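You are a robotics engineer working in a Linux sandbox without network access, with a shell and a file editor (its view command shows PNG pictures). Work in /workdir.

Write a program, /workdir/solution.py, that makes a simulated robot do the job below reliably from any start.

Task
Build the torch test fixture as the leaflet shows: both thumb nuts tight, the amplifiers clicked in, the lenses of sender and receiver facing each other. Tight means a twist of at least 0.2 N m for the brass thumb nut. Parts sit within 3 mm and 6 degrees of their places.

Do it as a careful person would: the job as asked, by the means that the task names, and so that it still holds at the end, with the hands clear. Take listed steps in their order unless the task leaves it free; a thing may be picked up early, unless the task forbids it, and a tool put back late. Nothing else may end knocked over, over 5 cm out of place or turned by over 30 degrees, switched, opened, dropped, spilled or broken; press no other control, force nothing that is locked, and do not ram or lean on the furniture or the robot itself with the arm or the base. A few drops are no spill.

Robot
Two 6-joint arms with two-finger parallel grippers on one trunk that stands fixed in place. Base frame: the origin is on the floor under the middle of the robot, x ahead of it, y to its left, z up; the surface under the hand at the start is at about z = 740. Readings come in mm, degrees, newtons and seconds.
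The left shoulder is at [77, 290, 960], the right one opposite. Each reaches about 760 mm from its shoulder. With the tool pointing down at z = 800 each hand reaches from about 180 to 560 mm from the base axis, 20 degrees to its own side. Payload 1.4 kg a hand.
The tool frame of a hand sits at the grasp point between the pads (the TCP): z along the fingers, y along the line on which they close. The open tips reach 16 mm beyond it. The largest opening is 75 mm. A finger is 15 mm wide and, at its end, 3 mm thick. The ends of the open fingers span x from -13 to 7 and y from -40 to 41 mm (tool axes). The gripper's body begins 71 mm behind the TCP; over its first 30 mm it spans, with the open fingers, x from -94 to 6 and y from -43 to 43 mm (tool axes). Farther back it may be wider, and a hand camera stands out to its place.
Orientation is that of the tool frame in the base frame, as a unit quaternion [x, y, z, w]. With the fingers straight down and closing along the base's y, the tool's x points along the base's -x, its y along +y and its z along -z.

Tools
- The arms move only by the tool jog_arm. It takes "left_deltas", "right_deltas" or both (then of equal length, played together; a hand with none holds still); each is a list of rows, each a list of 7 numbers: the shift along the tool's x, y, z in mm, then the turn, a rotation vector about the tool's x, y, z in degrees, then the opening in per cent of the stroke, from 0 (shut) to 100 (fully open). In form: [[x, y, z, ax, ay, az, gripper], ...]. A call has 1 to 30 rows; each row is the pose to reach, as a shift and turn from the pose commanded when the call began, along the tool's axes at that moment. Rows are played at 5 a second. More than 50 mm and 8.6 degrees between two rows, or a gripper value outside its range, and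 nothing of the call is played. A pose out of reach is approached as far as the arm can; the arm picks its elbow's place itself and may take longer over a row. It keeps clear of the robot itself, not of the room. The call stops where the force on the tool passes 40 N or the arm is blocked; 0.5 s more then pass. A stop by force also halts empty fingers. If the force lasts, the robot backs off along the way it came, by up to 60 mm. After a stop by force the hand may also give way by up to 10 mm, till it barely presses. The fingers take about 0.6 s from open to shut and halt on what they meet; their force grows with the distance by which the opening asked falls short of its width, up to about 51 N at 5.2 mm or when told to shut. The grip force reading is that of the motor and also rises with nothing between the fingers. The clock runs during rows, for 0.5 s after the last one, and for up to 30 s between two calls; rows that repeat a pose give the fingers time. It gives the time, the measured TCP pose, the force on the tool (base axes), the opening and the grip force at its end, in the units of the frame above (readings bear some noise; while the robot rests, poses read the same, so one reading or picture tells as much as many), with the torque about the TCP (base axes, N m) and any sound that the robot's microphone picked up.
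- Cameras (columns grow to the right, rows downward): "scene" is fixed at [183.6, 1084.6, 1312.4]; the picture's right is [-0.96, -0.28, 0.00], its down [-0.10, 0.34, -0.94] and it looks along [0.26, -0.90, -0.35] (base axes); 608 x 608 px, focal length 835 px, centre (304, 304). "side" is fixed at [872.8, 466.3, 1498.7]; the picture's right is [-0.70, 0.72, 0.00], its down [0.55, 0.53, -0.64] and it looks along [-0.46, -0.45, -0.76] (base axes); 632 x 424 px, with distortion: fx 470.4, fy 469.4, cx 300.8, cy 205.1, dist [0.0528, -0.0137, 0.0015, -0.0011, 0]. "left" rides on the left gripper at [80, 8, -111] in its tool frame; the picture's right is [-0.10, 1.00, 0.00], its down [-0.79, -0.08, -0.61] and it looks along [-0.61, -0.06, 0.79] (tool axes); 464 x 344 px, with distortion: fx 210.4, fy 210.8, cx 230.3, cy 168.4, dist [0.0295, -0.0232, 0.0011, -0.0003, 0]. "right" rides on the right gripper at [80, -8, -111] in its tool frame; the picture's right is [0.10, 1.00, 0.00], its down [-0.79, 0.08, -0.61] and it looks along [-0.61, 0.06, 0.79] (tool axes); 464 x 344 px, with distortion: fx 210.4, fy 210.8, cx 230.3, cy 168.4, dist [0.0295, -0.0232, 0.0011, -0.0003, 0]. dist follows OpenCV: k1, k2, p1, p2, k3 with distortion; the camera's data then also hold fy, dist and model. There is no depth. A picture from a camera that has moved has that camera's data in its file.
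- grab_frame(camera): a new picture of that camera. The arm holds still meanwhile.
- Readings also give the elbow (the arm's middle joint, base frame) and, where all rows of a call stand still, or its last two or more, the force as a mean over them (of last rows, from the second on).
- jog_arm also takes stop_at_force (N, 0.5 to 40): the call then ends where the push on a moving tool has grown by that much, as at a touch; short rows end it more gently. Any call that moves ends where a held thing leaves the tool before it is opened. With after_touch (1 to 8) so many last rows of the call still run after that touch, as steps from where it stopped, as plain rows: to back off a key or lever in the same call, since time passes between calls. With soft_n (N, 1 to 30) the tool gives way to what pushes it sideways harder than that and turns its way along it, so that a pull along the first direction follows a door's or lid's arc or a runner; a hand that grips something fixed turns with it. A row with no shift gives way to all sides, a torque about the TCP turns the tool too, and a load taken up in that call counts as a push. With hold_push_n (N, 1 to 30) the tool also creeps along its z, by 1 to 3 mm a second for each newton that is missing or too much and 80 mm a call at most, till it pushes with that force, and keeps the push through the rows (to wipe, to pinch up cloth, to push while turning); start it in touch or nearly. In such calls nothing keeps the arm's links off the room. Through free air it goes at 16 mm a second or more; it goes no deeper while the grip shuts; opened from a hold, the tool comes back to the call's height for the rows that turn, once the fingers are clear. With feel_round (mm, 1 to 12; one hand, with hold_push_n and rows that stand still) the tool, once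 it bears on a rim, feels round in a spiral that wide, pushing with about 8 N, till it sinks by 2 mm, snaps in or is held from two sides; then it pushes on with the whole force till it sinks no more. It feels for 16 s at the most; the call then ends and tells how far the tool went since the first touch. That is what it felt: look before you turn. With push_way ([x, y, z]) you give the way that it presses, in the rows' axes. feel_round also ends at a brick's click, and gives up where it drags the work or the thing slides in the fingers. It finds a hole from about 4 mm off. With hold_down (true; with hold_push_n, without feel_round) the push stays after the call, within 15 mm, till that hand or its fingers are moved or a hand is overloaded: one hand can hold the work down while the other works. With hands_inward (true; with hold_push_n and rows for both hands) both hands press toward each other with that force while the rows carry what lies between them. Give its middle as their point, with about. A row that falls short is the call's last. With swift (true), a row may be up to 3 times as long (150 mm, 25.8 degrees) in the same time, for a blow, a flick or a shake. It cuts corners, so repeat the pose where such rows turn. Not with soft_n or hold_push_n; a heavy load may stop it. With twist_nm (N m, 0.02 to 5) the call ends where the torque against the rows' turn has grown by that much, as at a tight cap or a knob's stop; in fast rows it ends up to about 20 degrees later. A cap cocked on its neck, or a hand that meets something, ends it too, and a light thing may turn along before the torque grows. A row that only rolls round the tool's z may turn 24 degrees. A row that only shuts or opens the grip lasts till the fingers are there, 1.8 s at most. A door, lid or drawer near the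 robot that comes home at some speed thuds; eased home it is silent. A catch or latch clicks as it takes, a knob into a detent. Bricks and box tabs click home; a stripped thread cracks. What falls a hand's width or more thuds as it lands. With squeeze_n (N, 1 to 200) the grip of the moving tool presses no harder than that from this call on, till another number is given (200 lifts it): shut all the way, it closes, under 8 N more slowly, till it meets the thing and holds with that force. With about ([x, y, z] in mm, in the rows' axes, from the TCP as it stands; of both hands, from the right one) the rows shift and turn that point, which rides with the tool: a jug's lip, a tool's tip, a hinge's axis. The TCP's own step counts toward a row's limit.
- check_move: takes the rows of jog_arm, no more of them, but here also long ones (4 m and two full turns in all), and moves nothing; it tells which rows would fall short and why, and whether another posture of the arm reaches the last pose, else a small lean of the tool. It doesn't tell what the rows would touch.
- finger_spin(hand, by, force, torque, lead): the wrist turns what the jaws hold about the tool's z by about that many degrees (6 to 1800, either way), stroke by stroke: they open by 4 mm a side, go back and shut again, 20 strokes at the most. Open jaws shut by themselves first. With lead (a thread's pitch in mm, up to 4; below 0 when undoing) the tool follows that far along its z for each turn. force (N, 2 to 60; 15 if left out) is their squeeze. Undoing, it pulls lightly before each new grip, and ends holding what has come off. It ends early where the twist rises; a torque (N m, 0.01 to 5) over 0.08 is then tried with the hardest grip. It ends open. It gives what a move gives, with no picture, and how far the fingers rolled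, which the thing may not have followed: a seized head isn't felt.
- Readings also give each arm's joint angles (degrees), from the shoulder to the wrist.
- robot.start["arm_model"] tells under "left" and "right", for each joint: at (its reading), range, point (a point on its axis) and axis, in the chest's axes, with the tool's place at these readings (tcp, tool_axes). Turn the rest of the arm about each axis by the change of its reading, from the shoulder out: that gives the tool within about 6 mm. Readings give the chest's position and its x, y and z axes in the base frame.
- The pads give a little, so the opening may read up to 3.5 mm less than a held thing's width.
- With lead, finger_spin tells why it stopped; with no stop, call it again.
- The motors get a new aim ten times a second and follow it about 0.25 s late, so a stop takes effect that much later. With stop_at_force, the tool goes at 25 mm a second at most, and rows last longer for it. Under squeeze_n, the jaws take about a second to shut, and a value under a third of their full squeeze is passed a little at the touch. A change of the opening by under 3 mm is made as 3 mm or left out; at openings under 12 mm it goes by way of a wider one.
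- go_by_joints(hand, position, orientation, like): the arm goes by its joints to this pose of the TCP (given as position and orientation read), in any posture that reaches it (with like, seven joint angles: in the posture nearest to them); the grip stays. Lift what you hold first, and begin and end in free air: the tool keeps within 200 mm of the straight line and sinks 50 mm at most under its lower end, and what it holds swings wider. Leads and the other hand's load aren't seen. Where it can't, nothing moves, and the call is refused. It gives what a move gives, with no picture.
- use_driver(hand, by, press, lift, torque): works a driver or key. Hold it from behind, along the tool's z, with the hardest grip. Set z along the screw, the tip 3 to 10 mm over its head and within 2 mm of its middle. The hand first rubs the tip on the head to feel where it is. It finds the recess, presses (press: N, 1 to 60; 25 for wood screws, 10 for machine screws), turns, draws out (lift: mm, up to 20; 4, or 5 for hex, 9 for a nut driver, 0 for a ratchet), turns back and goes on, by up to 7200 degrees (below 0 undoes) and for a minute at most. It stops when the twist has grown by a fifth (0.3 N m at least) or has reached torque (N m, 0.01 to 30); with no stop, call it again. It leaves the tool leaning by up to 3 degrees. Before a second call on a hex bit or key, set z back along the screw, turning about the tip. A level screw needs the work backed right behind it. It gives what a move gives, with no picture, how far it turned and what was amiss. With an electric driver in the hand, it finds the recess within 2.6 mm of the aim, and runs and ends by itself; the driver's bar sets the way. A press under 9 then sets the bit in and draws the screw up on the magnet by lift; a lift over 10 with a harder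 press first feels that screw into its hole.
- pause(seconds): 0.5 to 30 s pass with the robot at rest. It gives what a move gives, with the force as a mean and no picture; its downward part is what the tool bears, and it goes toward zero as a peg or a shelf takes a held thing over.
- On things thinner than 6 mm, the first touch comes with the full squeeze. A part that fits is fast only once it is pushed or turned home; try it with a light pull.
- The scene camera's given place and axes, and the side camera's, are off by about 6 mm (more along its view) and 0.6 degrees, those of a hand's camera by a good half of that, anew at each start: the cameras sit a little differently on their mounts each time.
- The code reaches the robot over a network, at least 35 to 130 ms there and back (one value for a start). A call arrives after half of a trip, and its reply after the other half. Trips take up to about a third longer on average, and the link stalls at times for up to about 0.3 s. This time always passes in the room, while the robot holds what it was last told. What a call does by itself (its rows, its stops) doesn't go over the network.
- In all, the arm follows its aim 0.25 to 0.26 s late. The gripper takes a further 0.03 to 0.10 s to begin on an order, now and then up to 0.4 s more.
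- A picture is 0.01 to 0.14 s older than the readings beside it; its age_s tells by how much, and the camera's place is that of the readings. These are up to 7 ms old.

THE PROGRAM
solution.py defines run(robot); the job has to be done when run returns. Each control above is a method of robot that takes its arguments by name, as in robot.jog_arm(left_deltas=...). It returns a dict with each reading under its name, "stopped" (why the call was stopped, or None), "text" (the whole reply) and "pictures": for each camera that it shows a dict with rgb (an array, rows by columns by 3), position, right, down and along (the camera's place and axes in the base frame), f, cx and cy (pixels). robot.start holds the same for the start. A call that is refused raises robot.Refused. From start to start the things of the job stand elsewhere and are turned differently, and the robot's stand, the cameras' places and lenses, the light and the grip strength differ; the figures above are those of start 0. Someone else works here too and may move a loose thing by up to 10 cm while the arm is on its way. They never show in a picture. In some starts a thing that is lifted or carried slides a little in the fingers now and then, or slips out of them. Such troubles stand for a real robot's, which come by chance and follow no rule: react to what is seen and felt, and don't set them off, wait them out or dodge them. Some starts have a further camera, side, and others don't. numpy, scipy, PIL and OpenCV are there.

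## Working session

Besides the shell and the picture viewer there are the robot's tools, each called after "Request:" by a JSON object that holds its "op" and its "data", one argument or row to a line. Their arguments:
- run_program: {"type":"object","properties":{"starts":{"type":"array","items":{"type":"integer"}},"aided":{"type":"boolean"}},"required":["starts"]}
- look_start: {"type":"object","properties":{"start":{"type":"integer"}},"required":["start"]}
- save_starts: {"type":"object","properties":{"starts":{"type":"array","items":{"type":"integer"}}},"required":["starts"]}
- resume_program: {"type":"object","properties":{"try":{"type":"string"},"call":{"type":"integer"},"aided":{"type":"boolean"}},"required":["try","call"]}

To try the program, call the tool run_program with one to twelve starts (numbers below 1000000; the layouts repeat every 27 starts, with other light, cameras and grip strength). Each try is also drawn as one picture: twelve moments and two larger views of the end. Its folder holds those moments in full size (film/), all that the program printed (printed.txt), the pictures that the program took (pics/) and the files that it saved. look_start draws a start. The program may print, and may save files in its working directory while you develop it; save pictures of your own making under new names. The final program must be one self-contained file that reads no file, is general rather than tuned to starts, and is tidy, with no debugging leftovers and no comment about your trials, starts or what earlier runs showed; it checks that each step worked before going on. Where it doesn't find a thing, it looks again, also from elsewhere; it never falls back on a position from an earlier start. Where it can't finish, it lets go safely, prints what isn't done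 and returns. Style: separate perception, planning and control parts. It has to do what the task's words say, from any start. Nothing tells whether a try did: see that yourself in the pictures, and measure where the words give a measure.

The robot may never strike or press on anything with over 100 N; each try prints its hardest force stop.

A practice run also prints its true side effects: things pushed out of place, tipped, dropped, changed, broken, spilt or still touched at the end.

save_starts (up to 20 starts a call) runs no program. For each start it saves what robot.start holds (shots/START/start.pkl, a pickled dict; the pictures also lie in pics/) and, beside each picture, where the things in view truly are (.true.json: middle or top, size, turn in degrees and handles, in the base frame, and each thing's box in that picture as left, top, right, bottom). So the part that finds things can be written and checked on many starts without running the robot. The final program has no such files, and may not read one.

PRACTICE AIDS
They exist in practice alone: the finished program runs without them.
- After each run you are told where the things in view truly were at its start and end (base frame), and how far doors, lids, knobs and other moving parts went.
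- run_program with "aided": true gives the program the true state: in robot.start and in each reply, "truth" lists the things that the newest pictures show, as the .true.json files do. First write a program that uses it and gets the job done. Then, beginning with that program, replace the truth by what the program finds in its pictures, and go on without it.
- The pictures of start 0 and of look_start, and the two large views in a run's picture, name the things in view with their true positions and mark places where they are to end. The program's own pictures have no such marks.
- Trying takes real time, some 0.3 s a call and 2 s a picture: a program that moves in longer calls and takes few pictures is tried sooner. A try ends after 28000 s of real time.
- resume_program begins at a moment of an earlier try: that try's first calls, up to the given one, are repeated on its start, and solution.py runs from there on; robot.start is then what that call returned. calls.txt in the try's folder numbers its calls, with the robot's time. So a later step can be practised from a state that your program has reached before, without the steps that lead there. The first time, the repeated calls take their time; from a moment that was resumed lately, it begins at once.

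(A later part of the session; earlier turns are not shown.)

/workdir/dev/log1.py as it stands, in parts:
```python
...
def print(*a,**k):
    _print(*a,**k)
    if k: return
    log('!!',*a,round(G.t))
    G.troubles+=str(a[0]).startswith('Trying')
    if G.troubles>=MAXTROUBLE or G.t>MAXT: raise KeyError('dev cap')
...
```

```bash
cd /workdir; cat src/f_eyes.py; cat dev/s9.py; cat dev/sv.py dev/vj.py; head -30 dev/p1.py; cat dev/load.py dev/cs.py
```

```text
# ----------------------------------------------------------------------------
# Perception: the bench, the cameras and the parts in their pictures
# ----------------------------------------------------------------------------
@dataclass(eq=False)
class Part:
    """One part: where it was last seen and how surely, the views that show it there, and its seat once it is in.

    The bar is the belief that a sighting of it needs; it is lower for a part that lies where it hardly shows."""
    kind: Kind
    pose: np.ndarray = None
    views: list = field(default_factory=list)
    belief: float = 0.0
    bar: float = FAIR_BELIEF
    lead: float = 0.0
    lost: bool = True
    seat: Seat = None
    fastened: bool = False

    @property
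    def position(self):
        return self.pose[:3, 3]

    def accept(self, sighting):
        self.pose, self.views, self.lost = sighting.fit.pose, sighting.views, False
        self.belief, self.lead = sighting.belief, sighting.lead

    def lose(self):
        self.views, self.bar, self.lead, self.lost, self.seat, self.fastened = [], FAIR_BELIEF, 0.0, True, None, False


class Bench:
    """All that is known to stand on the table. The base lies loose on the mat, so it has a pose of its own."""

    def __init__(self):
        self.base, self.obstacles = pose(), []
        self.parts = [Part(kind) for kind, count in STOCK.items() for _ in range(count)]

    def surroundings(self, *without):
        return union([TABLE, WALL, CLOTHS, CRADLES] + self.obstacles
                     + [part.kind.shape.at(part.pose) for part in self.parts if not part.lost and part not in without])

    def shape(self, *without):
        return MAT + (BASE + STUDS).at(self.base) + self.surroundings(*without)

    def landmarks(self):
        """The things by which a camera's place is found, and all the others."""
        buffers = [part for part in self.parts if part.seat and part.kind is BUFFER]
        return (union([MAT, (BASE + STUDS).at(self.base)] + [BUFFER.shape.at(part.pose) for part in buffers]),
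                self.surroundings(*buffers))

    def loose(self):
        return [part for part in self.parts if not part.lost and not part.seat]

    def hides(self, part, eye):
        """Whether other things hide most of a part from an eye."""
        offsets = apply(part.pose, 0.7 * part.kind.skin) - eye
        return np.mean(self.shape(part).cast(eye, unit(offsets))[0] < np.linalg.norm(offsets, axis=1)) > 0.75

    def occupant(self, seat):
        return next((part for part in self.parts if seat and part.seat is seat), None)

    def goal(self, seat):
        """Where a seat is now, given how its host has come to sit."""
        goal, host = self.base @ seat.pose, self.occupant(seat.host)
        return shifted(goal, (host.position - apply(self.base, seat.host.centre)) * (1, 1, 0)) if host else goal

    def move_base(self, base):
        for part in self.parts:
            if part.seat:
                part.pose = base @ inverse(self.base) @ part.pose
        self.base = base


class Eyes:
    """Takes pictures, finds from the fixture in them where each camera stands, and fits the parts to them."""

    def __init__(self, robot, bench, arms):
        self.robot, self.bench, self.arms = robot, bench, {arm.hand: arm for arm in arms}
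        self.room_cameras = sorted(set(robot.start["pictures"]) - set(HANDS))
        self.balances, self.fixed = {}, {}

    def find_fixture(self, camera):
        """The fixture's pose in the base frame, by a new picture of a camera; None if that does not show it."""
        view, fits = View(self.robot.grab_frame(camera=camera)["pictures"][camera]), []
        doubt = doubt_of((22, 22, 8), 2.5 if camera in HANDS else (0.5, 0.5, 0.7))
        for x, y in itertools.product(range(360, 670, 50), range(-140, 170, 50)):
            view.pose = shifted(view.given, (-x, -y, 0))
            fits.append(locate_camera(view, MAT + BASE, TABLE, doubt))
        best = max(fits, key=lambda fit: fit.share * (fit.expected > 80))
        return pose(apply(view.given @ inverse(best.pose), EZ * BASE_TOP) * (1, 1, 0)) if best.share > 0.3 else None

    def hide_arms(self, view):
        for arm in self.arms.values():
            centres = apply(arm.tool, gripper_balls(arm.hand, arm.opening))
            for piece in range(3 if view.camera == arm.hand else 4):
                view.free[silhouette(view, centres[PIECES == piece], RADII[PIECES == piece], 1.2) > 100] = 0
            if view.camera != arm.hand:
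                joints = apply(arm.calibration.stand, chain(arm.q)[0])
                for k in range(4):
                    view.free[silhouette(view, joints[k:k + 2], np.array([48.0, 48.0]), 0) > 100] = 0

    def grab(self, camera):
        """A new picture, placed where its camera is believed to stand."""
        arm = self.arms.get(camera)
        if arm:
            arm.settle()
        view = View(self.robot.grab_frame(camera=camera)["pictures"][camera], self.balances.get(camera, np.ones(3)))
        view.camera = camera
        if arm:
            view.posture = arm.q, arm.heading
            view.pose = arm.calibration.camera(*view.posture)
        else:
            view.pose, view.doubt = self.fixed[camera]
        self.hide_arms(view)
        return view

    def locate(self, view, calibration=None, doubt=None):
        """Corrects a view's pose by the landmarks in it, and returns their fit."""
        if calibration:
            view.pose = calibration.camera(*view.posture)
            view.doubt = calibration.doubt(*view.posture) + (0 if doubt is None else doubt)
        landmarks, others = self.bench.landmarks()
        fit = locate_camera(view, landmarks, others, view.doubt)
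        if calibration and fit.expected > 40:
            wider = locate_camera(view, landmarks, others, view.doubt + doubt_of(3, 0.8))
            if wider.seen > fit.seen + 500 / fit.expected:
                fit, view.doubt = wider, view.doubt + doubt_of(3, 0.8)
        view.located = fit.share > 0.35 and fit.seen > 25
        if view.located:
            view.pose, view.doubt = fit.pose, np.linalg.inv(np.linalg.inv(view.doubt) + fit.information)
        return fit

    def look(self, camera):
        view = self.grab(camera)
        if camera in self.arms:
            calibration = self.arms[camera].calibration
            fit = self.locate(view, calibration)
            if view.located:
                calibration.learn(*view.posture, fit)
        return view

    def look_round(self, arm):
        """Views from a hand and from the cameras of the room, with the base's place brought up to date."""
        views = [self.look(camera) for camera in self.fixed]
        self.track_base(views)
        return [self.look(arm.hand)] + views

    def balance(self, views):
        """Evens out a camera's colour cast by the grey of the mat."""
        gains = [mat_balance(view, self.bench.shape()) for view in views]
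        gains = [gain for gain in gains if gain is not None]
        self.balances[views[0].camera] = np.median(gains, 0) if gains else np.ones(3)
        for view in views:
            view.set_balance(self.balances[views[0].camera])

    def calibrate_room_cameras(self, fixture):
        for camera in self.room_cameras:
            self.fixed[camera] = inverse(fixture) @ View(self.robot.start["pictures"][camera]).given, doubt_of(12, 0.7)
        views = [self.grab(camera) for camera in self.fixed]
        for view in views:
            self.locate(view)
            self.fixed[view.camera] = view.pose, view.doubt
            self.balance([view])
            if not view.located:
                del self.fixed[view.camera]
        return [view for view in views if view.located]

    def calibrate(self, arm, views):
        """Learns an arm's errors from its first views; as one view may mislead, the clearest each get to go first."""
        def learn(order, guide=None):
            calibration, merit = copy.deepcopy(arm.calibration), 0.0
            for view in order:
                fit = self.locate(view, guide or calibration, doubt_of(1.5, 0.3))
                if view.located:
                    calibration.learn(*view.posture, fit)
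                    merit += fit.merit
            return merit, calibration

        views = sorted(views, key=lambda view: -self.locate(view, arm.calibration).merit)
        guide = max((learn(views[k:] + views[:k]) for k in range(3)), key=lambda result: result[0])[1]
        calibration = learn(views, guide)[1]
        mount = find_mount(views, calibration.first_mount, arm.opening)
        if mount is None or sum(view.located for view in views) < 0.6 * len(views):
            return False
        arm.calibration, calibration.camera_in_tool = calibration, mount
        self.balance(views)
        return True

    def take_stock(self, views):
        """Looks for all parts, the plainest first, so that these are not taken for the paler ones."""
        for part in self.bench.parts:
            sightings = Finder(views, self.bench.shape(), part.kind).search(BENCH_AREA)
            if sightings and sightings[0].belief > LEAST_BELIEF:
                part.accept(sightings[0])

    def track_base(self, views):
        """Follows the base where the cameras of the room show that it has slid."""
        views = [view.taken_as_exact() for view in views]
        bench, others = self.bench, MAT + STUDS.at(self.bench.base) + self.bench.surroundings()
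        if not views:
            return
        fit = align(views, BASE, bench.base, doubt_of((3, 3, 0.01), (0.01, 0.01, 1.5)), others, (3, 2, 1.2))
        if fit.share < 0.3 and fit.expected > 80:
            doubt = doubt_of((40, 40, 0.01), (0.01, 0.01, 6))
            fit = max([fit] + [align(views, BASE, bench.base, doubt, others, (4, 2, 1.2), start)
                               for start in search(views[0], BASE, bench.base, doubt, others, 60)], key=lambda f: f.merit)
        slide = twist_between(bench.base, fit.pose)
        if fit.share > 0.3 and slide @ fit.information @ slide > 25 and np.abs(slide * (1, 1, 0, 0, 0, 2.4)).max() > 0.8:
            bench.move_base(fit.pose)

    def sight(self, part, views):
        """A sighting of a part in new views, near where it was; its earlier views count too if it has not moved."""
        kind, others = part.kind, self.bench.shape(part)
        views = sharpest(views, part.position, len(views))
        if not views:
            return None
        finder = Finder(views, others, kind)
        fit = resting_fit(kind, views, part.pose, others, bool(part.seat))
        belief = finder.belief(views, fit)
        if belief < SURE_BELIEF:
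            slid = search(views[0], kind.shape, part.pose, doubt_of((6, 6, 0.2), (0.5, 0.5, 8)), others, 25)[0]
            rivals = filter(None, [finder.examine_pose(views, slid), finder.examine(apply(part.pose, kind.patch))])
            rival = max(rivals, key=lambda sighting: sighting.belief)
            if rival.belief > belief + 0.2:
                return rival
        if belief > LEAST_BELIEF - 0.2 and np.linalg.norm(fit.pose[:3, 3] - part.position) < 3:
            views = views + sharpest(part.views, part.position, 4)
        favour = min(part.lead, CLEAR_LEAD / 2 if part.views else 3 * CLEAR_LEAD)
        fit, lead = best_look_alike(kind, views, fit.pose, others, favour, bool(part.seat))
        fresh = align(finder.views, kind.shape, fit.pose, doubt_of(0.5, 1), others, (2.5, 1.5))
        return Sighting(fit, views, max(belief, finder.belief(finder.views, fresh)), lead)

    def sight_held(self, arm, views):
        """How the held part sits in the hand, by the hand's view (the first) and others; None if they do not show it."""
        part, others = arm.held, self.bench.shape(arm.held)
        tool = views[0].pose @ inverse(arm.calibration.camera_in_tool)
        views = [views[0].taken_as_exact()] + views[1:]
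        grip, axes = tool @ pose(PAD_CENTRE), tool[:3, :3]
        shape = part.kind.shape.at(inverse(pose(PAD_CENTRE)) @ arm.in_hand)
        fit = align(views, shape, grip, doubt_of((1.5, 0.5, 1.5), (0.7, 2.5, 0.7), axes), others, creases=True)
        slid = doubt_of((4, 0.6, 4), (1, 12, 1), axes)
        starts = search(views[0], shape, grip, slid, others, 25)
        other = max((align(views, shape, grip, slid, others, (4, 2.5, 1.5), start, creases=True) for start in starts),
                    key=lambda f: f.merit)
        fit = other if other.merit > fit.merit + 8 + 0.25 * abs(fit.merit) else fit
        if fit.share < (0.08 if part.kind is POST else 0.2):
            return None
        return inverse(tool) @ fit.pose @ inverse(pose(PAD_CENTRE)) @ arm.in_hand
from cs import *
import sys,types,time
def work(f):
    c=load_case(f); p=c['part']; B=c['bench']
    if p.pose is None or not c['truth']: return None
    t0=time.time(); s=Eyes.sight(types.SimpleNamespace(bench=B),p,c['views'])
    if s is None or c['result'] is None: return None
    def err(P):
        d,t=true_of(c,p.kind,P); tilt=angle_between(P[:3,2],EZ); dt=abs(tilt-t['tilt']); dt=min(dt,abs(180-tilt-t['tilt'])) if p.kind in(BUFFER,POST) else dt
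        return np.linalg.norm(d),dt
    return f[14:],p.kind.name.split()[-1][:4],''.join(v.camera[0] for v in c['views']),err(c['result']),err(s.fit.pose),s.belief,s.lead,time.time()-t0
if __name__=='__main__':
    import multiprocessing as mp
    F=sorted(sum([glob.glob(f'/workdir/runs/{sys.argv[1]}*/case_*_sight_{k}*.pkl') for k in sys.argv[2:] or ['']],[]))
    R=[r for r in mp.Pool(2).map(work,F,4) if r]; pickle.dump(R,open('s9.pkl','wb'))
    bad=lambda e:e[0]>3.2 or e[1]>12
    print(len(R),'old bad',sum(bad(r[3]) for r in R),'new bad',sum(bad(r[4]) for r in R),'good but <fair',sum(not bad(r[4]) and r[5]<FAIR_BELIEF for r in R),'time',np.mean([r[7] for r in R]))
    for r in R:
        if bad(r[3]) or bad(r[4]) or r[5]<FAIR_BELIEF or r[6]<10: print(r[0][9:21].replace('/case',''),r[1],r[2],'old %.1f %.0f'%r[3],'new %.1f %.0f'%r[4],'b%.2f l%.0f'%(r[5],min(r[6],99)))
from cs import *
import p1
RUNS={int(f.split('start')[1])%27:f.split('/')[-1] for r in('020','025','026') for f in glob.glob(f'/workdir/runs/{r}_start*')}
def survey(l,run=None):
    c=load_case(cpath(run or RUNS[l],1)); T=p1.truth(l); pl=[t for t in T if t['name']=='nest plate'][0]['centre']
    c['truth'],c['F']=T,np.array([pl[0]+150,pl[1],0.]); c['bench'].obstacles[0]=ROBOT_STAND.at(c['arms'][0]['cal']['first_stand']@pose(-foot('left')))
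    lf=[l for l in open(f'/workdir/runs/{run or RUNS[l]}/log.txt') if l.startswith('leaflet')]
    import os; f=f'/workdir/dev/lf_{run or RUNS[l]}.pkl'
    if not os.path.exists(f): s=find_leaflet(c['views']); pickle.dump([getattr(s,k) for k in Shape.FIELDS],open(f,'wb'))
    s=Shape(*pickle.load(open(f,'rb')))
    if s.half[0,0]<10: s.centre=s.centre+74*s.axes[:,:,0]; s.half=s.half+[[74,0,0]]
    c['bench'].obstacles.append(s); return c
def crops(c,p,k=4,half=60,s=3):
    V=sharpest(c['views'],np.array(p,float),k); ims=[]
    for v in V+[V[0]]*(k-len(V)):
        u=v.project(p); x0,y0=np.clip(u-half,0,[v.width-2*half,v.height-2*half]).astype(int)
        im=cv2.resize(v.raw[y0:y0+2*half,x0:x0+2*half],None,fx=s,fy=s,interpolation=cv2.INTER_CUBIC); cv2.circle(im,tuple(((u-(x0,y0))*s).astype(int).tolist()),2,(255,0,255),-1); ims.append(im)
    return ims
if __name__=='__main__':
    c=survey(19); ims=crops(c,(-62,-345,752))+crops(c,(208,111,749))
    c=survey(23); ims+=crops(c,(-3,-365,762))+crops(c,(115,194,764))
    save(ims,'t7.png',4)
from sv import *
import time,os,sys
nm=lambda k:k.name.split()[-1][:4]
MANUAL={}
def stock(l):
    """bench after set-up with wrong or lost parts put at their true poses"""
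    run=RUNS[l]; f=glob.glob(f'/workdir/runs/{run}/case_*_stock.pkl')
    if not f:
        n=int(re.search(r'#(\d+)',open(f'/workdir/runs/{run}/log.txt').read().split('SET UP')[1])[1]); f=[cpath(run,n)]
    c=load_case(f[0]); B=c['bench']; T=p1.truth(l); pl=[t for t in T if t['name']=='nest plate'][0]['centre']; F=np.array([pl[0]+150,pl[1],0.])
    B.obstacles[0]=ROBOT_STAND.at(c['arms'][0]['cal']['first_stand']@pose(-foot('left')))
    fake=p1.fake(l)[1].parts; used=set()
    for p in B.parts:
        m=[q for q in fake if q.kind is p.kind and not p.lost and np.linalg.norm(q.position-p.position)<9 and q not in used]
        p.ok=bool(m); used|=set(m[:1]); p.t=m[0].t if m else None
    for p in B.parts:
        if not p.ok:
            q=[q for q in fake if q.kind is p.kind and q not in used][0]; used.add(q); p.pose,p.lost,p.t=q.pose,False,q.t
            if (l,nm(p.kind)) in MANUAL: p.pose=pose(p.position,MANUAL[l,nm(p.kind)])
    return arms_of(c),B
def why(arms,B,p,seat):
    def ok(parts,obst=None):
        C=copy.copy(B); C.parts=parts
        if obst is not None: C.obstacles=obst
        return plan_pick(arms,C,p,seat)
    if ok([q for q in B.parts if q.seat or q is p]): return 'loose'
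    if ok([p]): return 'seated'
    if ok([p],B.obstacles[:1]): return 'leaflet'
    return 'stand' if ok([p],[]) else 'reach'
def work(l):
    arms,B=stock(l); o=f'{l:2d} '; t0=time.time()
    def aside(p):
        pl=plan_pick(arms,B,p,[s for s in leaflet_steps() if s.kind is p.kind][0]); a=pl.arm
        a.held=p; a.in_hand=inverse(pl.tool)@nudged(p.pose,np.r_[np.zeros(5),pl.skew]); a.opening=pl.width-1; r=plan_rest(B,a); a.held=None
        if r is None: return 'NOREST'
        p.pose=r; return ''
    for p in plan_early_picks(arms,B,leaflet_steps()): o+=f' EARLY-{nm(p.kind)}{p.position[:2].round()}'+aside(p)
    for seat in leaflet_steps():
        k=seat.kind; R=[(plan_pick(arms,B,p,seat),p) for p in B.parts if p.kind is k and not p.seat]
        pl,p=min(R,key=lambda r:r[0].cost if r[0] else 99)
        nb=plan_clearing(arms,B,p)
        if nb: o+=f' CLEAR-{nm(nb.kind)}'+aside(nb); pl=plan_pick(arms,B,p,seat)
        g=grasp_cost(arms,B,p); o+=f' g{g:.1f}'*int(g>1.6)
        if pl is None: o+=f" [{nm(k)} FAIL {why(arms,B,p,seat)} T{p.t['tilt']} {p.position[:2].round()}{'' if p.ok else ' fake'}]"
        else:
            n=0; c0=pl.cost; w0=pl.width; o+=f" SKEW{pl.skew}"*bool(pl.skew)
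            while pl and n<4:
                a=pl.arm; a.held=p; a.in_hand=inverse(pl.tool)@nudged(p.pose,np.r_[np.zeros(5),pl.skew]); a.opening=pl.width-1; r=plan_place(arms,B,a,seat); a.held=None; n+=1
                if r is None: o+=f' [{nm(k)} noplace]'; break
                p.pose=r[0]
                if r[1]: o+=f" {nm(k)[:2]}{n if n>1 else ''}{f'(c{c0:.0f}w{w0:.0f})' if c0>5.5 else ''}:{tilt_of(r[0]@inverse(a.in_hand)):.0f}"; break
                pl=plan_pick(arms,B,p,seat)
            else: o+=f' [{nm(k)} loop]'
        p.pose=seat.pose; p.seat=seat
        if k is NUT: r=plan_stroke(arms,B,p); o+=f'/{r[2]:.0f}' if r else '/NONE'
    return o+f' t={time.time()-t0:.0f}'
if __name__=='__main__':
    import multiprocessing as mp
    print('\n'.join(mp.Pool(2).map(work,[int(a) for a in sys.argv[1:]] or range(27),1)))
from cs import *
import sys
rows=[]
for f in sorted(glob.glob('/workdir/runs/0[23]*/moves.pkl')):
    if f.split('/')[3][:3]<'024': continue
    M=[m for m in pickle.load(open(f,'rb')) if 'q1' in m]
    L=[l for l in open(f.replace('moves.pkl','log.txt')) if l.startswith('  peck')]
    for l in L:
        call=int(l.split()[-1]); ms=[m for m in M if m['call']<call and 'peck' in m['by']]
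        if not ms: continue
        m=ms[-1]; tr=[float(x) for x in re.search(r'trim \[(.*?)\]',l).group(1).split()]
        rows.append((f.split('/')[3],m['held'],m['q0'][2],tilt_of(m['tool0']),np.hypot(*tr[:2]),int(l.split()[1]),call))
import collections
E=np.array([r[2] for r in rows]); T=np.array([r[4] for r in rows]); S=np.array([r[5] for r in rows]); TL=np.array([r[3] for r in rows])
for a,b in ((0,28),(28,35),(35,42),(42,50),(50,58),(58,70),(70,90),(90,170)):
    k=(E>=a)&(E<b)
    if k.any(): print(a,b,k.sum(),'trim med/90',np.percentile(T[k],[50,90]).round(1),'succ',S[k].mean().round(2))
for a,b in ((0,10),(10,20),(20,30),(30,40),(40,50),(50,70)):
    k=(TL>=a)&(TL<b)&(E>50)
    if k.any(): print('tilt',a,b,k.sum(),'trim med/90',np.percentile(T[k],[50,90]).round(1),'succ',S[k].mean().round(2))
for r in rows:
    if r[1]=='fibre amplifier': print(r[0][4:],round(r[2]),round(r[3]),round(r[4],1),r[5],end=' | ')
import glob,sys,types
src=''.join(open(f).read()+'\n\n' for f in sorted(glob.glob('/workdir/src/*.py')))
open('/workdir/dev/built.py','w').write(src)
sys.path.insert(0,'/workdir/dev')
from built import *
from geo import pics,sheet,start,pickle,json
def overlay(v,E,s=3,col=(255,0,255),im=None):
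    if im is None: im=cv2.resize(v.raw,None,fx=s,fy=s,interpolation=cv2.INTER_CUBIC)
    P=E.points if hasattr(E,'points') else E
    for u in v.project(P): cv2.circle(im,tuple(np.round(((u+.5)*s-.5)*16).astype(int).tolist()),12,col,-1,cv2.LINE_AA,4)
    return im
"""load saved cases"""
from load import *
import glob,re
KINDS={k.name:k for k in STOCK}
def mkview(d):
    v=View.__new__(View); d=dict(d); v.raw=cv2.imdecode(d.pop('png'),-1); fr=cv2.imdecode(d.pop('free'),-1); v.__dict__.update(d); v.free=fr; v.set_balance(v.balance); return v
def load_case(path):
    c=pickle.load(open(path,'rb')); c['views']=[mkview(d) for d in c['views']]; B=Bench(); b=c['bench']; B.base=b['base']; B.obstacles=[Shape(*o) for o in b['obstacles']]
    seats=leaflet_steps(); B.parts=[Part(KINDS[x[0]]) for x in b['parts']]
    for p,(n,po,lost,seat) in zip(B.parts,b['parts']):
        p.pose,p.lost=po,lost
        if seat: p.seat=min((s for s in seats if s.kind is p.kind),key=lambda s:np.linalg.norm(np.array(s.centre)-p.position))
    c['bench']=B; c['part']=B.parts[c['index']] if 'index' in c else None; return c
def cpath(run,n): return glob.glob(f'/workdir/runs/{run}/case_{n:03d}_*.pkl')[0]
def true_of(c,kind,place):
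    T=[t for t in c['truth'] if t['name']==kind.name]
    if not T: return None
    p=apply(place,(3*('beam' in kind.name),0,0)); t=min(T,key=lambda t:np.linalg.norm(np.array(t['centre'])-c['F']-p)); return np.array(t['centre'])-c['F']-p,t
def crop(v,shape,others,s=5,half=45,extra=None):
    E=visible_edges(v,shape,others); im=overlay(v,E,s)
    if extra is not None: im=overlay(v,visible_edges(v,extra,others),s,(0,255,255),im)
    u=v.project(shape.centre.mean(0)); x0,y0=np.clip(u-half,0,[v.width-2*half,v.height-2*half]).astype(int)
    return im[y0*s:(y0+2*half)*s,x0*s:(x0+2*half)*s]
def save(ims,name,cols=4):
    ims=ims+[ims[0]*0]*(-len(ims)%cols); cv2.imwrite('/workdir/v/'+name,np.concatenate([np.concatenate(ims[i:i+cols],1) for i in range(0,len(ims),cols)])[...,::-1])
np.set_printoptions(precision=1,suppress=True,linewidth=200)
def arms_of(c):
    A=[]
    for h,d in zip(HANDS,c['arms']):
        a=Arm.__new__(Arm); a.hand=h; a.q=d['q']; a.heading=np.zeros(6); a.opening=d['opening']; a.held=None; a.in_hand=None; a.load=0; a.sag=np.zeros(6); a.grip=a.opening; a.mishaps=[]
        a.calibration=Calibration.__new__(Calibration); a.calibration.__dict__.update(d['cal']); A.append(a)
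    A[0].partner,A[1].partner=A[::-1]; return A
def place_of(c):
    W=Workplace.__new__(Workplace); W.bench=c['bench']; W.arms=arms_of(c); W.keep_out=[]; return W
```

```bash
cd /workdir; ls bak __pycache__; grep -rn "def fake\|def truth" --include=*.py . | head; find / -name "p1*.pyc" 2>/dev/null | head; ls shots/0 shots/0/pics; python3 -c "
import json
d=json.load(open([f for f in __import__('glob').glob('/workdir/shots/5/pics/*scene*.true.json')][0]))
print(type(d)); 
for t in (d if isinstance(d,list) else d.get('things',d)): print(t)
" | cut -c1-330 | head -30; sed -n 1,60p src/e_find.py
```

```text
__pycache__:
solution.cpython-313.pyc

bak:
solution_020.py
src_0615
src_0640
src_0715
src_0930
src_1030
src_1445
./dev/h0.py:6:def truth_parts(W,robot):
./runs/016_start3/solution.py:1326:def truth_parts(W,robot):
./runs/014_start5/solution.py:1272:def truth_parts(W,robot):
./runs/017_start41/solution.py:1326:def truth_parts(W,robot):
./runs/017_start36/solution.py:1326:def truth_parts(W,robot):
./runs/016_start11/solution.py:1326:def truth_parts(W,robot):
./runs/014_start10/solution.py:1272:def truth_parts(W,robot):
./runs/017_start32/solution.py:1326:def truth_parts(W,robot):
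./runs/017_start27/solution.py:1326:def truth_parts(W,robot):
./runs/015_start5/solution.py:1272:def truth_parts(W,robot):
shots/0:
pics
start.pkl

shots/0/pics:
000_left.json
000_left.png
000_left.true.json
000_right.json
000_right.png
000_right.true.json
000_scene.json
000_scene.png
000_scene.true.json
000_side.json
000_side.png
000_side.true.json
<class 'dict'>
{'name': 'buffer', 'centre': [313.0, 143.0, 758.0], 'size': [16.0, 16.0, 20.0], 'yaw': -109.0, 'tilt': 0, 'foot_top_z': [748.0, 768.0], 'box': [328, 373, 340, 391]}
{'name': 'buffer', 'centre': [214.0, 239.0, 758.0], 'size': [16.0, 16.0, 20.0], 'yaw': -99.0, 'tilt': 0, 'foot_top_z': [748.0, 768.0], 'box': [424, 390, 438, 409]}
{'name': 'buffer', 'centre': [348.0, 222.0, 758.0], 'size': [16.0, 16.0, 20.0], 'yaw': -124.0, 'tilt': 0, 'foot_top_z': [748.0, 768.0], 'box': [323, 398, 336, 418]}
{'name': 'buffer', 'centre': [310.0, 183.0, 758.0], 'size': [16.0, 16.0, 20.0], 'yaw': -102.0, 'tilt': 0, 'foot_top_z': [748.0, 768.0], 'box': [340, 383, 353, 402]}
{'name': 'nest plate', 'centre': [260.0, 10.0, 764.0], 'size': [176.0, 56.0, 8.0], 'yaw': -90.0, 'tilt': 0, 'foot_top_z': [760.0, 768.0], 'box': [301, 320, 376, 366]}
{'name': 'barrel holder', 'centre': [412.0, 246.0, 784.0], 'size': [42.0, 42.0, 72.0], 'yaw': -69.0, 'tilt': 0, 'foot_top_z': [748.0, 820.0], 'box': [269, 369, 304, 436]}
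{'name': 'head nest', 'centre': [224.0, 155.0, 762.0], 'size': [50.0, 50.0, 28.0], 'yaw': 146.0, 'tilt': 0, 'foot_top_z': [748.0, 776.0], 'box': [379, 358, 416, 387]}
{'name': 'setting gauge', 'centre': [227.0, -240.0, 794.0], 'size': [33.0, 33.0, 92.0], 'yaw': -35.0, 'tilt': 0, 'foot_top_z': [748.0, 840.0], 'box': [296, 252, 314, 305]}
{'name': 'acrylic post', 'centre': [485.0, -185.0, 781.0], 'size': [18.0, 18.0, 66.0], 'yaw': 57.0, 'tilt': 0, 'foot_top_z': [748.0, 814.0], 'box': [160, 287, 176, 329]}
{'name': 'beam sender', 'centre': [219.0, -119.0, 761.0], 'size': [25.0, 32.0, 26.0], 'yaw': 110.0, 'tilt': 0, 'foot_top_z': [748.0, 774.0], 'box': [320, 306, 341, 324]}
{'name': 'acrylic post', 'centre': [374.0, -189.0, 781.0], 'size': [18.0, 18.0, 66.0], 'yaw': 66.0, 'tilt': 0, 'foot_top_z': [748.0, 814.0], 'box': [226, 281, 239, 321]}
{'name': 'beam receiver', 'centre': [395.0, -274.0, 761.0], 'size': [25.0, 32.0, 26.0], 'yaw': -10.0, 'tilt': 0, 'foot_top_z': [748.0, 774.0], 'box': [203, 290, 218, 308]}
{'name': 'brass thumb nut', 'centre': [499.0, -18.0, 750.0], 'size': [26.0, 26.0, 18.0], 'yaw': -7.0, 'tilt': 7, 'foot_top_z': [739.0, 761.0], 'box': [168, 353, 187, 370]}
{'name': 'brass thumb nut', 'centre': [532.0, 288.0, 749.0], 'size': [26.0, 26.0, 18.0], 'yaw': -134.0, 'tilt': 180, 'foot_top_z': [740.0, 758.0], 'box': [186, 450, 210, 470]}
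{'name': 'fibre amplifier', 'centre': [319.0, -115.0, 755.0], 'size': [40.0, 14.0, 27.0], 'yaw': 124.0, 'tilt': 90, 'foot_top_z': [748.0, 762.0], 'box': [262, 318, 290, 334]}
{'name': 'fibre amplifier', 'centre': [322.0, 41.0, 755.0], 'size': [40.0, 14.0, 27.0], 'yaw': -88.0, 'tilt': 90, 'foot_top_z': [748.0, 762.0], 'box': [291, 349, 318, 369]}
# ----------------------------------------------------------------------------
# Perception: finding the parts and the leaflet
# ----------------------------------------------------------------------------
TINTS = dict(red=(7, 9, 0.42), orange=(21, 11, 0.38), brass=(42, 12, 0.33), yellow=(58, 14, 0.2),
             green=(114, 32, 0.14), blue=(222, 18, 0.22))  # hue, its spread, least saturation
PALLORS = dict(glass=(45, 0.06), steel=(91, 0.06), white=(121, 0.25))  # window in pixels, least brightness over the mat
FLOORS = [MATERIAL[name] for name in ("table", "mat", "base", "cradle", "room", "paper")]
CLEAR_LEAD, SURE_BELIEF, FAIR_BELIEF, LEAST_BELIEF = 10.0, 0.95, 0.78, 0.58
BENCH_AREA = np.array([(-250.0, -420.0), (230.0, 410.0)])


def ramp(values, zero, one):
    return np.clip((values - zero) / (one - zero), -1, 1)


def backdrop_of(view, scene):
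    """The material that the known things put at each pixel, and their distance from the camera."""
    pixels = np.mgrid[0:view.height:2, 0:view.width:2][::-1] + 0.5
    distance, index = scene.cast(view.eye, view.rays(pixels.reshape(2, -1).T))
    return [np.kron(values.reshape(pixels.shape[1:]), np.ones((2, 2), values.dtype))[:view.height, :view.width]
            for values in (np.where(index < 0, MATERIAL["room"], scene.material[index]), np.float32(distance.clip(0, 9e3)))]


def excess(values, mask, window, unit_size):
    """By how much values exceed their median nearby, within a mask."""
    if not mask.any():
        return values * 0
    level = (values - np.median(values[mask])) / unit_size + 128
    return (level - cv2.medianBlur(np.where(mask, np.clip(level, 0, 255), 128).astype(np.uint8), window)) * unit_size


def tint(view, material):
    """How much each pixel has the hue of a vivid material, from -1 to 1."""
    hue, saturation, _ = cv2.split(cv2.cvtColor(view.image(0.78) + 1, cv2.COLOR_RGB2HSV))
    middle, spread, least = TINTS[material]
    return np.minimum(ramp(np.abs((hue - middle + 180) % 360 - 180), spread, 0.6 * spread),
                      ramp(saturation, least, 1.25 * least))


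def likeness(view, backdrop, material):
    """How much each pixel looks like a material, from -1 to 1; 0 where the view cannot tell."""
    image = view.image(0.78) + 1
    _, saturation, value = cv2.split(cv2.cvtColor(image, cv2.COLOR_RGB2HSV))
    if material in TINTS:
        like = tint(view, material)
    elif material == "plate":
        like = ramp(value, 90, 75)
    else:
        mat, table = (cv2.erode(np.uint8(backdrop == MATERIAL[name]) * view.free, np.ones((3, 3))) > 0
                      for name in ("mat", "table"))
        blueness = cv2.GaussianBlur(np.log(image[..., 2] / image[..., 0]), (0, 0), 1.0)
        window, least = PALLORS[material]
        like = (mat * ramp(excess(np.log(value), mat, window, 0.005), least, least + 0.08)
                + table * ramp(excess(blueness, table, 121, 0.002), 0.022, 0.045)) * (saturation < 0.25) * (value > 90)
        like = np.maximum(like, -0.3) if material == "steel" else like
    alike = [MATERIAL[material]] + [MATERIAL["cloth"]] * (material in ("red", "blue"))
    mute = np.isin(backdrop, alike) | (like < 0) & ~np.isin(backdrop, FLOORS) | (view.free == 0)
    return np.where(mute, 0, like).astype(np.float32)
```

```bash
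cd /workdir; sed -n 1,40p dev/h0.py; python3 -c "
import json,glob
for f in glob.glob('/workdir/shots/5/pics/*.true.json'):
    d=json.load(open(f)); print(f,d.keys(), len(d.get('things',[])))
print([t for t in d['things']][-3:])
"; cat dev/det.py; diff -r bak/src_1445 src | head -300
```

```text
import pickle,time
np.set_printoptions(precision=2,suppress=True,linewidth=200)
LOG=open('log.txt','w',buffering=1)
def log(*a): print(*a,file=LOG)
KINDS={k.name:k for k in STOCK}
def truth_parts(W,robot):
    for t in robot.start['truth']:
        k=KINDS[t['name']]; c=np.array(t['centre'])-W.fixture[:3,3]
        R=np.eye(3) if k is PLATE else about(2,t['yaw']-90*(k is AMPLIFIER))@about(1,t['tilt'])
        p=Part(k,pose(c,R),doubt_of(2,3)); p.t=t; W.bench.parts.append(p)
def setup(robot):
    W=Workplace(robot); pl=[t for t in robot.start['truth'] if t['name']=='nest plate'][0]['centre']
    log('fixture',W.fixture[:2,3],pl); F=W.fixture; W.fixture=pose((pl[0]+150,pl[1],0)); truth_parts(W,robot); W.fixture=F
    W.bench.obstacles+=[solid(False,(140+115*.5+8,0,740+115*.87),(4,200,115),'room',about(1,30))]
    V=W.survey(); log('survey',[(v.camera[0],v.located) for v in V],'t',W.arms[1].reply['time_s'])
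    for a in W.arms: log(a.hand,'mount',(a.calibration.camera_in_tool-a.calibration.first_mount)[:3,3],'kin',a.calibration.values[24:27],'off',a.calibration.values[:6])
    return W,V
def refit(W,p,views,doubt):
    f=align(views,p.kind.shape,p.pose,doubt,W.bench.shape(p)); return f
def pick(W,p,goal):
    cost,(arm,tool,width,moves)=plan_pick(W.arms,W.bench,p,goal); log('plan',p.kind.name,p.position,round(cost,2),arm.hand,len(moves),'tilt',angle_between(tool[:3,2],-EZ))
    W.park(W.other(arm)); G=inverse(p.pose)@tool
    qf=arm.posture_for(tool,start=arm.calibration.rough_joints(tool)); arm.grip=min(width+FINGER_ROOM,75)
    W.travel(arm,arm.posture_for(shifted(tool,HOVER*EZ),free=LIGHT_JOINTS,weights=(1,1,1,.1,.1,.1),start=qf))
    v=W.eyes.look(arm.hand); f=refit(W,p,[v],doubt_of((2,2,.2),(.3,.3,3 if not p.kind.is_round else .01))); log(' hover fit',twist_between(p.pose,f.pose),round(f.share,2),v.located); p.pose=f.pose
    tool=p.pose@G; arm.glide([arm.posture_for(tool,free=LIGHT_JOINTS,weights=(1,1,1,.3,.3,.3))],8); log(' at grasp',arm.error(tool))
    if np.abs(arm.error(tool)[:3]).max()>1.5: arm.glide([arm.posture_for(tool,free=LIGHT_JOINTS,weights=(1,1,1,.3,.3,.3))],8); log(' at grasp',arm.error(tool))
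    t0=arm.tool; arm.set_grip(0); log(' closed',arm.opening,width,arm.reply[arm.hand+'_finger_force'],twist_between(t0,arm.tool))
    g=inverse(arm.tool)@p.pose; c=(g@G@pose((-1,0,0)))[:3,3]; g=shifted(g,(0,-c[1],0)); arm.held,arm.in_hand=p,g
    arm.glide([arm.posture_for(shifted(arm.tool,25*EZ),free=LIGHT_JOINTS,weights=(1,1,1,.1,.1,.1))],10)
    inhand(W,arm); return arm,moves
def inhand(W,arm,cams=None,sd=1.):
    p=arm.held; V=[W.eyes.look(c) for c in cams or [arm.hand]]; own=V[0]
    T=own.pose@inverse(arm.calibration.camera_in_tool); own.doubt=doubt_of(.02,.01)
    f=align(V,p.kind.shape,T@arm.in_hand,doubt_of((sd,.5,sd),(.7,3*sd,.7),T[:3,:3]),W.bench.shape(p)); g=inverse(T)@f.pose
    log(' in hand',twist_between(arm.in_hand,g),round(f.share,2),own.located,'sd',np.sqrt(np.diag(np.linalg.inv(f.information+np.eye(6)*.01)))[:3]); arm.in_hand=g; p.pose=arm.tool@g
    return V
def place_tool(W,arm,goal):
    k=arm.held.kind; P=GraspPlanner([arm],k,W.bench.shape(arm.held),inverse(arm.in_hand)[None],np.array([arm.opening-4]),np.zeros(1)); s=P.spot(goal); t=s.tool(0,0); P.check(s)
    return s.tool(0,0) if np.isfinite(s.costs.min()) else t
/workdir/shots/5/pics/000_side.true.json dict_keys(['time_s', 'things']) 16
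/workdir/shots/5/pics/000_scene.true.json dict_keys(['time_s', 'things']) 16
/workdir/shots/5/pics/000_right.true.json dict_keys(['time_s', 'things']) 16
/workdir/shots/5/pics/000_left.true.json dict_keys(['time_s', 'things']) 16
[{'name': 'brass thumb nut', 'centre': [532.0, 288.0, 749.0], 'size': [26.0, 26.0, 18.0], 'yaw': -134.0, 'tilt': 180, 'foot_top_z': [740.0, 758.0], 'box': [263, 161, 277, 174]}, {'name': 'fibre amplifier', 'centre': [319.0, -115.0, 755.0], 'size': [40.0, 14.0, 27.0], 'yaw': 124.0, 'tilt': 90, 'foot_top_z': [748.0, 762.0], 'box': [-13, 68, 12, 104]}, {'name': 'fibre amplifier', 'centre': [322.0, 41.0, 755.0], 'size': [40.0, 14.0, 27.0], 'yaw': -88.0, 'tilt': 90, 'foot_top_z': [748.0, 762.0], 'box': [77, 61, 117, 88]}]
from sv import *
import time,types,sys
nm=lambda k:k.name.split()[-1][:4]
def work(l):
    t0=time.time(); c=survey(l); B=Bench(); B.obstacles=c['bench'].obstacles
    Eyes.take_stock(types.SimpleNamespace(bench=B),c['views'])
    o=f'{l:2d}'; used=set()
    for t in c['truth']:
        p0=np.array(t['centre'])-c['F']; m=[p for p in B.parts if p.kind.name==t['name'] and not p.lost and p not in used and np.linalg.norm(p.position-p0)<12]
        if not m: o+=f" MISS {t['name'].split()[-1]}{p0.round()}T{t['tilt']}"; continue
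        p=m[0]; used.add(p); tilt=angle_between(p.pose[:3,2],EZ); dt=abs(tilt-t['tilt']); dt=min(dt,abs(180-tilt-t['tilt'])) if p.kind in(BUFFER,POST) else dt
        if p.belief<SURE_BELIEF or dt>12: o+=f" {nm(p.kind)}(b{p.belief:.2f} l{p.lead:.0f}{f' T{tilt:.0f}/%d'%t['tilt'] if dt>12 else ''})"
    for p in B.parts:
        if not p.lost and p not in used: o+=f' FALSE {nm(p.kind)}{p.position.round()}b{p.belief:.2f}'
    pickle.dump([(p.kind.name,p.pose,p.lost,p.belief) for p in B.parts],open(f'/workdir/dev/det_{l}.pkl','wb'))
    return o+f' t={time.time()-t0:.0f}'
if __name__=='__main__':
    import multiprocessing as mp
    print('\n'.join(mp.Pool(2).map(work,[int(a) for a in sys.argv[1:]] or range(27),1)))
diff -r bak/src_1445/a_geometry.py src/a_geometry.py
51,53c51
<     out = np.array(t)
<     out[..., :3, 3] += shift
<     return out
---
>     return pose(t[..., :3, 3] + shift, t[..., :3, :3])
diff -r bak/src_1445/b_things.py src/b_things.py
73a74,78
> def flips(level):
>     """The poses that put a part end for end: about its middle, and about that of its thickest stretch."""
>     return pose([(0, 0, 0), (0, 0, 2 * level)], about(1, 180))
> 
> 
105c110
<     lens, on_lens = solid(True, (15.3, 0, 6.3), (5, 5, 3), "black", about(1, 90)), (0.93, 0, -0.36)
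---
>     lens, on_lens = solid(True, (15.3, 0, 6.3), (4.3, 4.3, 3), "black", about(1, 90)), (0.93, 0, -0.36)
126c131
<            + cylinder(0, 0, 6, -9.02, 9.02, "hole"), turns(24), turns(1, True), (-EZ, EZ, EX),
---
>            + cylinder(0, 0, 6, -9.02, 9.02, "hole"), turns(24), flips(3), (-EZ, EZ, EX),
132c137
<             turns(24), turns(1, True), (-EZ, EZ, EX), pinches([EY], 50, heights(6)))
---
>             turns(24), flips(5.5), (-EZ, EZ, EX), pinches([EY], 50, heights(6)))
135c140
<               turns(24), turns(1, True), (-EZ, EZ, EX), pinches([EY], 42, heights(8, 22, -6))
---
>               turns(24), flips(6), (-EZ, EZ, EX), pinches([EY], 42, heights(8, 22, -6))
143c148
< SENDER, RECEIVER = sensor("beam sender", "orange"), sensor("beam receiver", "green")
---
> SENDER, RECEIVER = SENSORS = sensor("beam sender", "orange"), sensor("beam receiver", "green")
diff -r bak/src_1445/c_arm.py src/c_arm.py
99c99
< FINGER = finger_balls([(-58, -67, 23), (16, -8, 3)], 5)  # with the hollow behind its curved back
---
> FINGER = finger_balls([(-58, -86, 23), (16, -8, 3)], 6)  # with the hollow behind its curved back
diff -r bak/src_1445/e_find.py src/e_find.py
31a32,39
> def tint(view, material):
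>     """How much each pixel has the hue of a vivid material, from -1 to 1."""
>     hue, saturation, _ = cv2.split(cv2.cvtColor(view.image(0.78) + 1, cv2.COLOR_RGB2HSV))
>     middle, spread, least = TINTS[material]
>     return np.minimum(ramp(np.abs((hue - middle + 180) % 360 - 180), spread, 0.6 * spread),
>                       ramp(saturation, least, 1.25 * least))
> 
> 
35c43
<     hue, saturation, value = cv2.split(cv2.cvtColor(image, cv2.COLOR_RGB2HSV))
---
>     _, saturation, value = cv2.split(cv2.cvtColor(image, cv2.COLOR_RGB2HSV))
37,39c45
<         middle, spread, least = TINTS[material]
<         like = np.minimum(ramp(np.abs((hue - middle + 180) % 360 - 180), spread, 0.6 * spread),
<                           ramp(saturation, least, 1.25 * least))
---
>         like = tint(view, material)
95a102,120
> def pixels_round(view, shape):
>     """A grid of pixels over a shape's picture, and the area that each stands for."""
>     corners = view.project(shape.skin())
>     pixels = np.stack(np.meshgrid(*np.linspace(corners.min(0), corners.max(0), 40).T), -1).reshape(-1, 2)
>     return pixels, np.prod(np.ptp(corners, axis=0)) / len(pixels)
> 
> 
> def lens_gaps(views, kind, places, others):
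>     """For each pose of a sensor, by how many pixels the views favour a gap in its colour where the lens would be."""
>     gaps, body, lens = np.zeros(len(places)), kind.shape[:1], kind.shape[1:2].grown(-0.5)
>     for view in views:
>         pixels, area = pixels_round(view, body.at(places[0]))
>         rays, like = view.rays(pixels), view.sample(pixels, tint(view, kind.colour)) * view.shows(pixels)
>         before = np.isfinite(body.grown(-1.5).at(places[0]).cast(view.eye, rays)[0])
>         behind = (body.at(places[0]) + others).cast(view.eye, rays)[0]
>         gaps -= [area * like[before & (lens.at(place).cast(view.eye, rays)[0] < behind)].sum() for place in places]
>     return gaps
> 
> 
122a148,154
> def marks(kind, views, places, others, seated):
>     """The merit that each pose gains from an amplifier's print or a sensor's lens."""
>     if kind is AMPLIFIER and not seated:
>         return 200 * np.array([label_contrast(views, place) for place in places])
>     return 0.2 * lens_gaps(views, kind, places, others) if kind in SENSORS else np.zeros(len(places))
> 
> 
126,127c158,160
<     if len(rivals) > 3:
<         rivals = sorted(rivals, key=lambda p: -align(views, kind.shape, p, doubt_of(0.5, 1), others, [1.5]).merit)[:3]
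---
>     if kind in SENSORS:
>         merits = [align(views, kind.shape, rival, doubt_of(0.5, 1), others, [1.5]).merit for rival in rivals]
>         rivals = rivals[np.argsort(merits + marks(kind, views, rivals, others, seated))[-3:]]
129,130c162
<     has_label = kind is AMPLIFIER and not seated
<     merits = [fit.merit + (200 * label_contrast(views, fit.pose) if has_label else 0) for fit in fits]
---
>     merits = np.array([fit.merit + marks(kind, views, [fit.pose], others, seated)[0] for fit in fits])
132c164,166
<     return fits[np.argmax(merits)], np.diff(np.sort(merits + [-np.inf]))[-1]
---
>     best = fits[np.argmax(merits)]
>     differing = [merit for merit, fit in zip(merits, fits) if kind.offset(best.pose, fit.pose)[1] > 30]
>     return best, merits.max() - max(differing, default=-np.inf)
193,194c227
<             corners = view.project(shape.grown(6).skin())
<             pixels = np.stack(np.meshgrid(*np.linspace(corners.min(0), corners.max(0), 40).T), -1).reshape(-1, 2)
---
>             pixels, area = pixels_round(view, shape.grown(6))
201c234
<                 weight = np.sqrt(np.prod(np.ptp(corners, axis=0)) / max(len(inside), 1))
---
>                 weight = np.sqrt(area * len(pixels) / max(len(inside), 1))
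215c248
<         for rest in kind.rests[:1] if len(kind.look_alikes) > 3 else kind.rests + leaning:
---
>         for rest in kind.rests[:1] if kind in SENSORS else kind.rests + leaning:
diff -r bak/src_1445/f_eyes.py src/f_eyes.py
53a54,58
>     def hides(self, part, eye):
>         """Whether other things hide most of a part from an eye."""
>         offsets = apply(part.pose, 0.7 * part.kind.skin) - eye
>         return np.mean(self.shape(part).cast(eye, unit(offsets))[0] < np.linalg.norm(offsets, axis=1)) > 0.75
> 
215,218c220,226
<         other = finder.examine(apply(part.pose, kind.patch)) if belief < SURE_BELIEF else None
<         if other and other.belief > belief + 0.2:
<             return other
<         if np.linalg.norm(fit.pose[:3, 3] - part.position) < 3:
---
>         if belief < SURE_BELIEF:
>             slid = search(views[0], kind.shape, part.pose, doubt_of((6, 6, 0.2), (0.5, 0.5, 8)), others, 25)[0]
>             rivals = filter(None, [finder.examine_pose(views, slid), finder.examine(apply(part.pose, kind.patch))])
>             rival = max(rivals, key=lambda sighting: sighting.belief)
>             if rival.belief > belief + 0.2:
>                 return rival
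>         if belief > LEAST_BELIEF - 0.2 and np.linalg.norm(fit.pose[:3, 3] - part.position) < 3:
222c230,231
<         return Sighting(fit, views, max(belief, finder.belief(finder.views, fit)), lead)
---
>         fresh = align(finder.views, kind.shape, fit.pose, doubt_of(0.5, 1), others, (2.5, 1.5))
>         return Sighting(fit, views, max(belief, finder.belief(finder.views, fresh)), lead)
diff -r bak/src_1445/g_plan.py src/g_plan.py
4c4
< FINGER_ROOM, TIP_TOUCH, HOVER = 12.0, 1.5, 30.0
---
> FINGER_ROOM, TIP_TOUCH, HOVER, STAND_OFF = 12.0, 1.5, 30.0, 6.0
7c7,9
< CORNERS = np.r_[[0, 4, 49, 45], len(FINGER) + np.array([0, 4, 49, 45]), 2 * len(FINGER) + np.array([0, 4, 5, 9, 18])]
---
> DETOURS = ((0, 0), (20, 0), (40, 0), (65, 0), (95, 0), (110, 60), (20, 90), (160, 40), (200, 110), (50, 180),
>            (0, 260), (130, 260))  # how far a way rises, and how far it draws in toward the arm's foot
> CORNERS = np.r_[[0, 5, 54, 59], len(FINGER) + np.array([0, 5, 54, 59]), 2 * len(FINGER) + np.array([0, 4, 5, 9, 18])]
18a21,26
> def stretch(q):
>     """How nearly the elbow is straight, from 0 to 1; a stretched arm is hard to steer."""
>     reach_left = UPPER_ARM * FOREARM / (UPPER_ARM + FOREARM) * (1 - np.cos(np.radians(q[..., 2] - ELBOW_BEND)))
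>     return np.exp(-reach_left / 13)
> 
> 
23d30
<     reach_left = UPPER_ARM * FOREARM / (UPPER_ARM + FOREARM) * (1 - np.cos(np.radians(q[..., 2] - ELBOW_BEND)))
25c32
<             + 1.3 * np.exp(-reach_left / 13) + arm.wariness(q))
---
>             + 1.3 * stretch(q) + arm.wariness(q))
146c153,157
<         goal.costs += np.maximum(tilt_of(self.tools(goal.pose)) - seat.steepest, 0) / 4
---
>         entries = self.tools(shifted(goal.pose, (seat.travel + STAND_OFF) * EZ))
>         for costs, arm in zip(goal.costs, self.arms):
>             q = arm.calibration.rough_joints(entries)
>             costs += np.where(joint_room(q) > 2.5, 2 * stretch(q), np.inf)
>             costs += np.maximum(tilt_of(entries) - seat.steepest, 0) / 4
186,187c197,198
< def grasp_cost(arms, bench, part, without=None, filled=()):
<     """How hard the easiest grasp of a part would be without some other part, or with some seats filled."""
---
> def grasp_cost(arms, bench, part, without=(), filled=()):
>     """How hard the easiest grasp of a part would be without some other parts, or with some seats filled."""
189c200
<     bench.parts = [other for other in bench.parts if other is not without]
---
>     bench.parts = [other for other in bench.parts if other not in without]
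191c202
<     planner = GraspPlanner(arms, bench, part)
---
>     planner = GraspPlanner(arms, bench, part, last_resorts=True)
194c205
<     return spot.costs.min()
---
>     return np.min(spot.costs + (planner.penalties >= LAST_RESORT))
205c216
<     """A loose neighbour that is better moved before a part is taken up; None if there is none."""
---
>     """The first of the loose neighbours that are better moved before a part is taken up; None if there is none."""
207,209c218,225
<     near = [other for other in bench.loose() if 0 < np.linalg.norm(other.position - part.position) < 130]
<     costs = [grasp_cost(arms, bench, part, other) + grasp_cost(arms, bench, other) for other in near if cost > HARD_GRASP]
<     return near[np.argmin(costs)] if costs and min(costs) < cost - 0.3 else None
---
>     efforts = {other: grasp_cost(arms, bench, other) for other in bench.loose()
>                if cost > HARD_GRASP and 0 < np.linalg.norm(other.position - part.position) < 130}
>     for count in (1, 2, 3):
>         groups = list(itertools.combinations(sorted(efforts, key=efforts.get), count))
>         costs = [grasp_cost(arms, bench, part, group) + efforts[group[0]] + 0.3 * count for group in groups]
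>         if costs and min(costs) < cost:
>             return groups[np.argmin(costs)][0]
>     return None
298,300c314,317
<     for rise, pull in ((0, 0), (20, 0), (40, 0), (65, 0), (95, 0), (110, 60), (160, 40), (200, 110)):
<         tools = shifted(end_tools, np.outer(np.maximum(lowest + rise - levels, 0), EZ)
<                         - pull * unit(end_tools[:, :3, 3] * (1, 1, 0)))
---
>     outward = end_tools[:, :3, 3] * (1, 1, 0)
>     for rise, pull in DETOURS:
>         pulls = np.clip(np.linalg.norm(outward, axis=1, keepdims=True) - 240, 0, pull)
>         tools = shifted(end_tools, np.outer(np.maximum(lowest + rise - levels, 0), EZ) - pulls * unit(outward))
316c333
<     yaw, tilt, stretch = np.mgrid[-105:106:15, -40:51:10, 1:2.3:0.2].reshape(3, -1)
---
>     yaw, tilt, farther = np.mgrid[-105:106:15, -40:51:10, 1:2.3:0.2].reshape(3, -1)
320c337
<     tools = pose(point - sights * distance * stretch[:, None] - rotations @ mount[:3, 3], rotations)
---
>     tools = pose(point - sights * distance * farther[:, None] - rotations @ mount[:3, 3], rotations)
327c344
<     costs = 3 * (stretch - 1) + ((angle_between(sights, -EZ) - 35) / 35) ** 2 + np.abs(postures - arm.q).max(1) / 300
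---
>     costs = 3 * (farther - 1) + ((angle_between(sights, -EZ) - 35) / 35) ** 2 + np.abs(postures - arm.q).max(1) / 300
diff -r bak/src_1445/h_control.py src/h_control.py
126c126
<         """Moves through corner postures, changing the grip half way; speed is in mm a row."""
---
>         """Moves through corner postures, changing the grip half way; speed is in mm a row, and less near the robot."""
128c128,129
<         ways = [eased(a, b, speed) for a, b in zip(corners, corners[1:]) if np.abs(b - a).max() > 0.01]
---
>         ways = [eased(a, b, min(speed, max(body_room(self.hand, eased(a, b, 12), self.opening).min() * 1.1, 10)))
>                 for a, b in zip(corners, corners[1:]) if np.abs(b - a).max() > 0.01]
diff -r bak/src_1445/i_workplace.py src/i_workplace.py
37a38
>             arm.mishaps.append(posture)
diff -r bak/src_1445/j_skills.py src/j_skills.py
6c6
< STAND_OFF, SEAT_PLAY = 6.0, 0.7
---
> SEAT_PLAY = 0.7
41c41
<             if sighting and sighting.belief > part.bar:
---
>             if sighting and sighting.belief > part.bar and not self.bench.hides(part, views[0].eye):
198,199c198,202
<         arm.work_down(np.tile(arm.q, (12, 1)), 2.5, mouth, np.linspace(1.5, 3.5, 12))
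<         error = arm.error(entry, mouth)
---
>         for force in (2.5, 4.5):
>             arm.work_down(np.tile(arm.q, (12, 1)), force, mouth, np.linspace(1.5, 3.5, 12))
>             error = arm.error(entry, mouth)
>             if not 0.7 < error[2] <= 2.2:
>                 break
```

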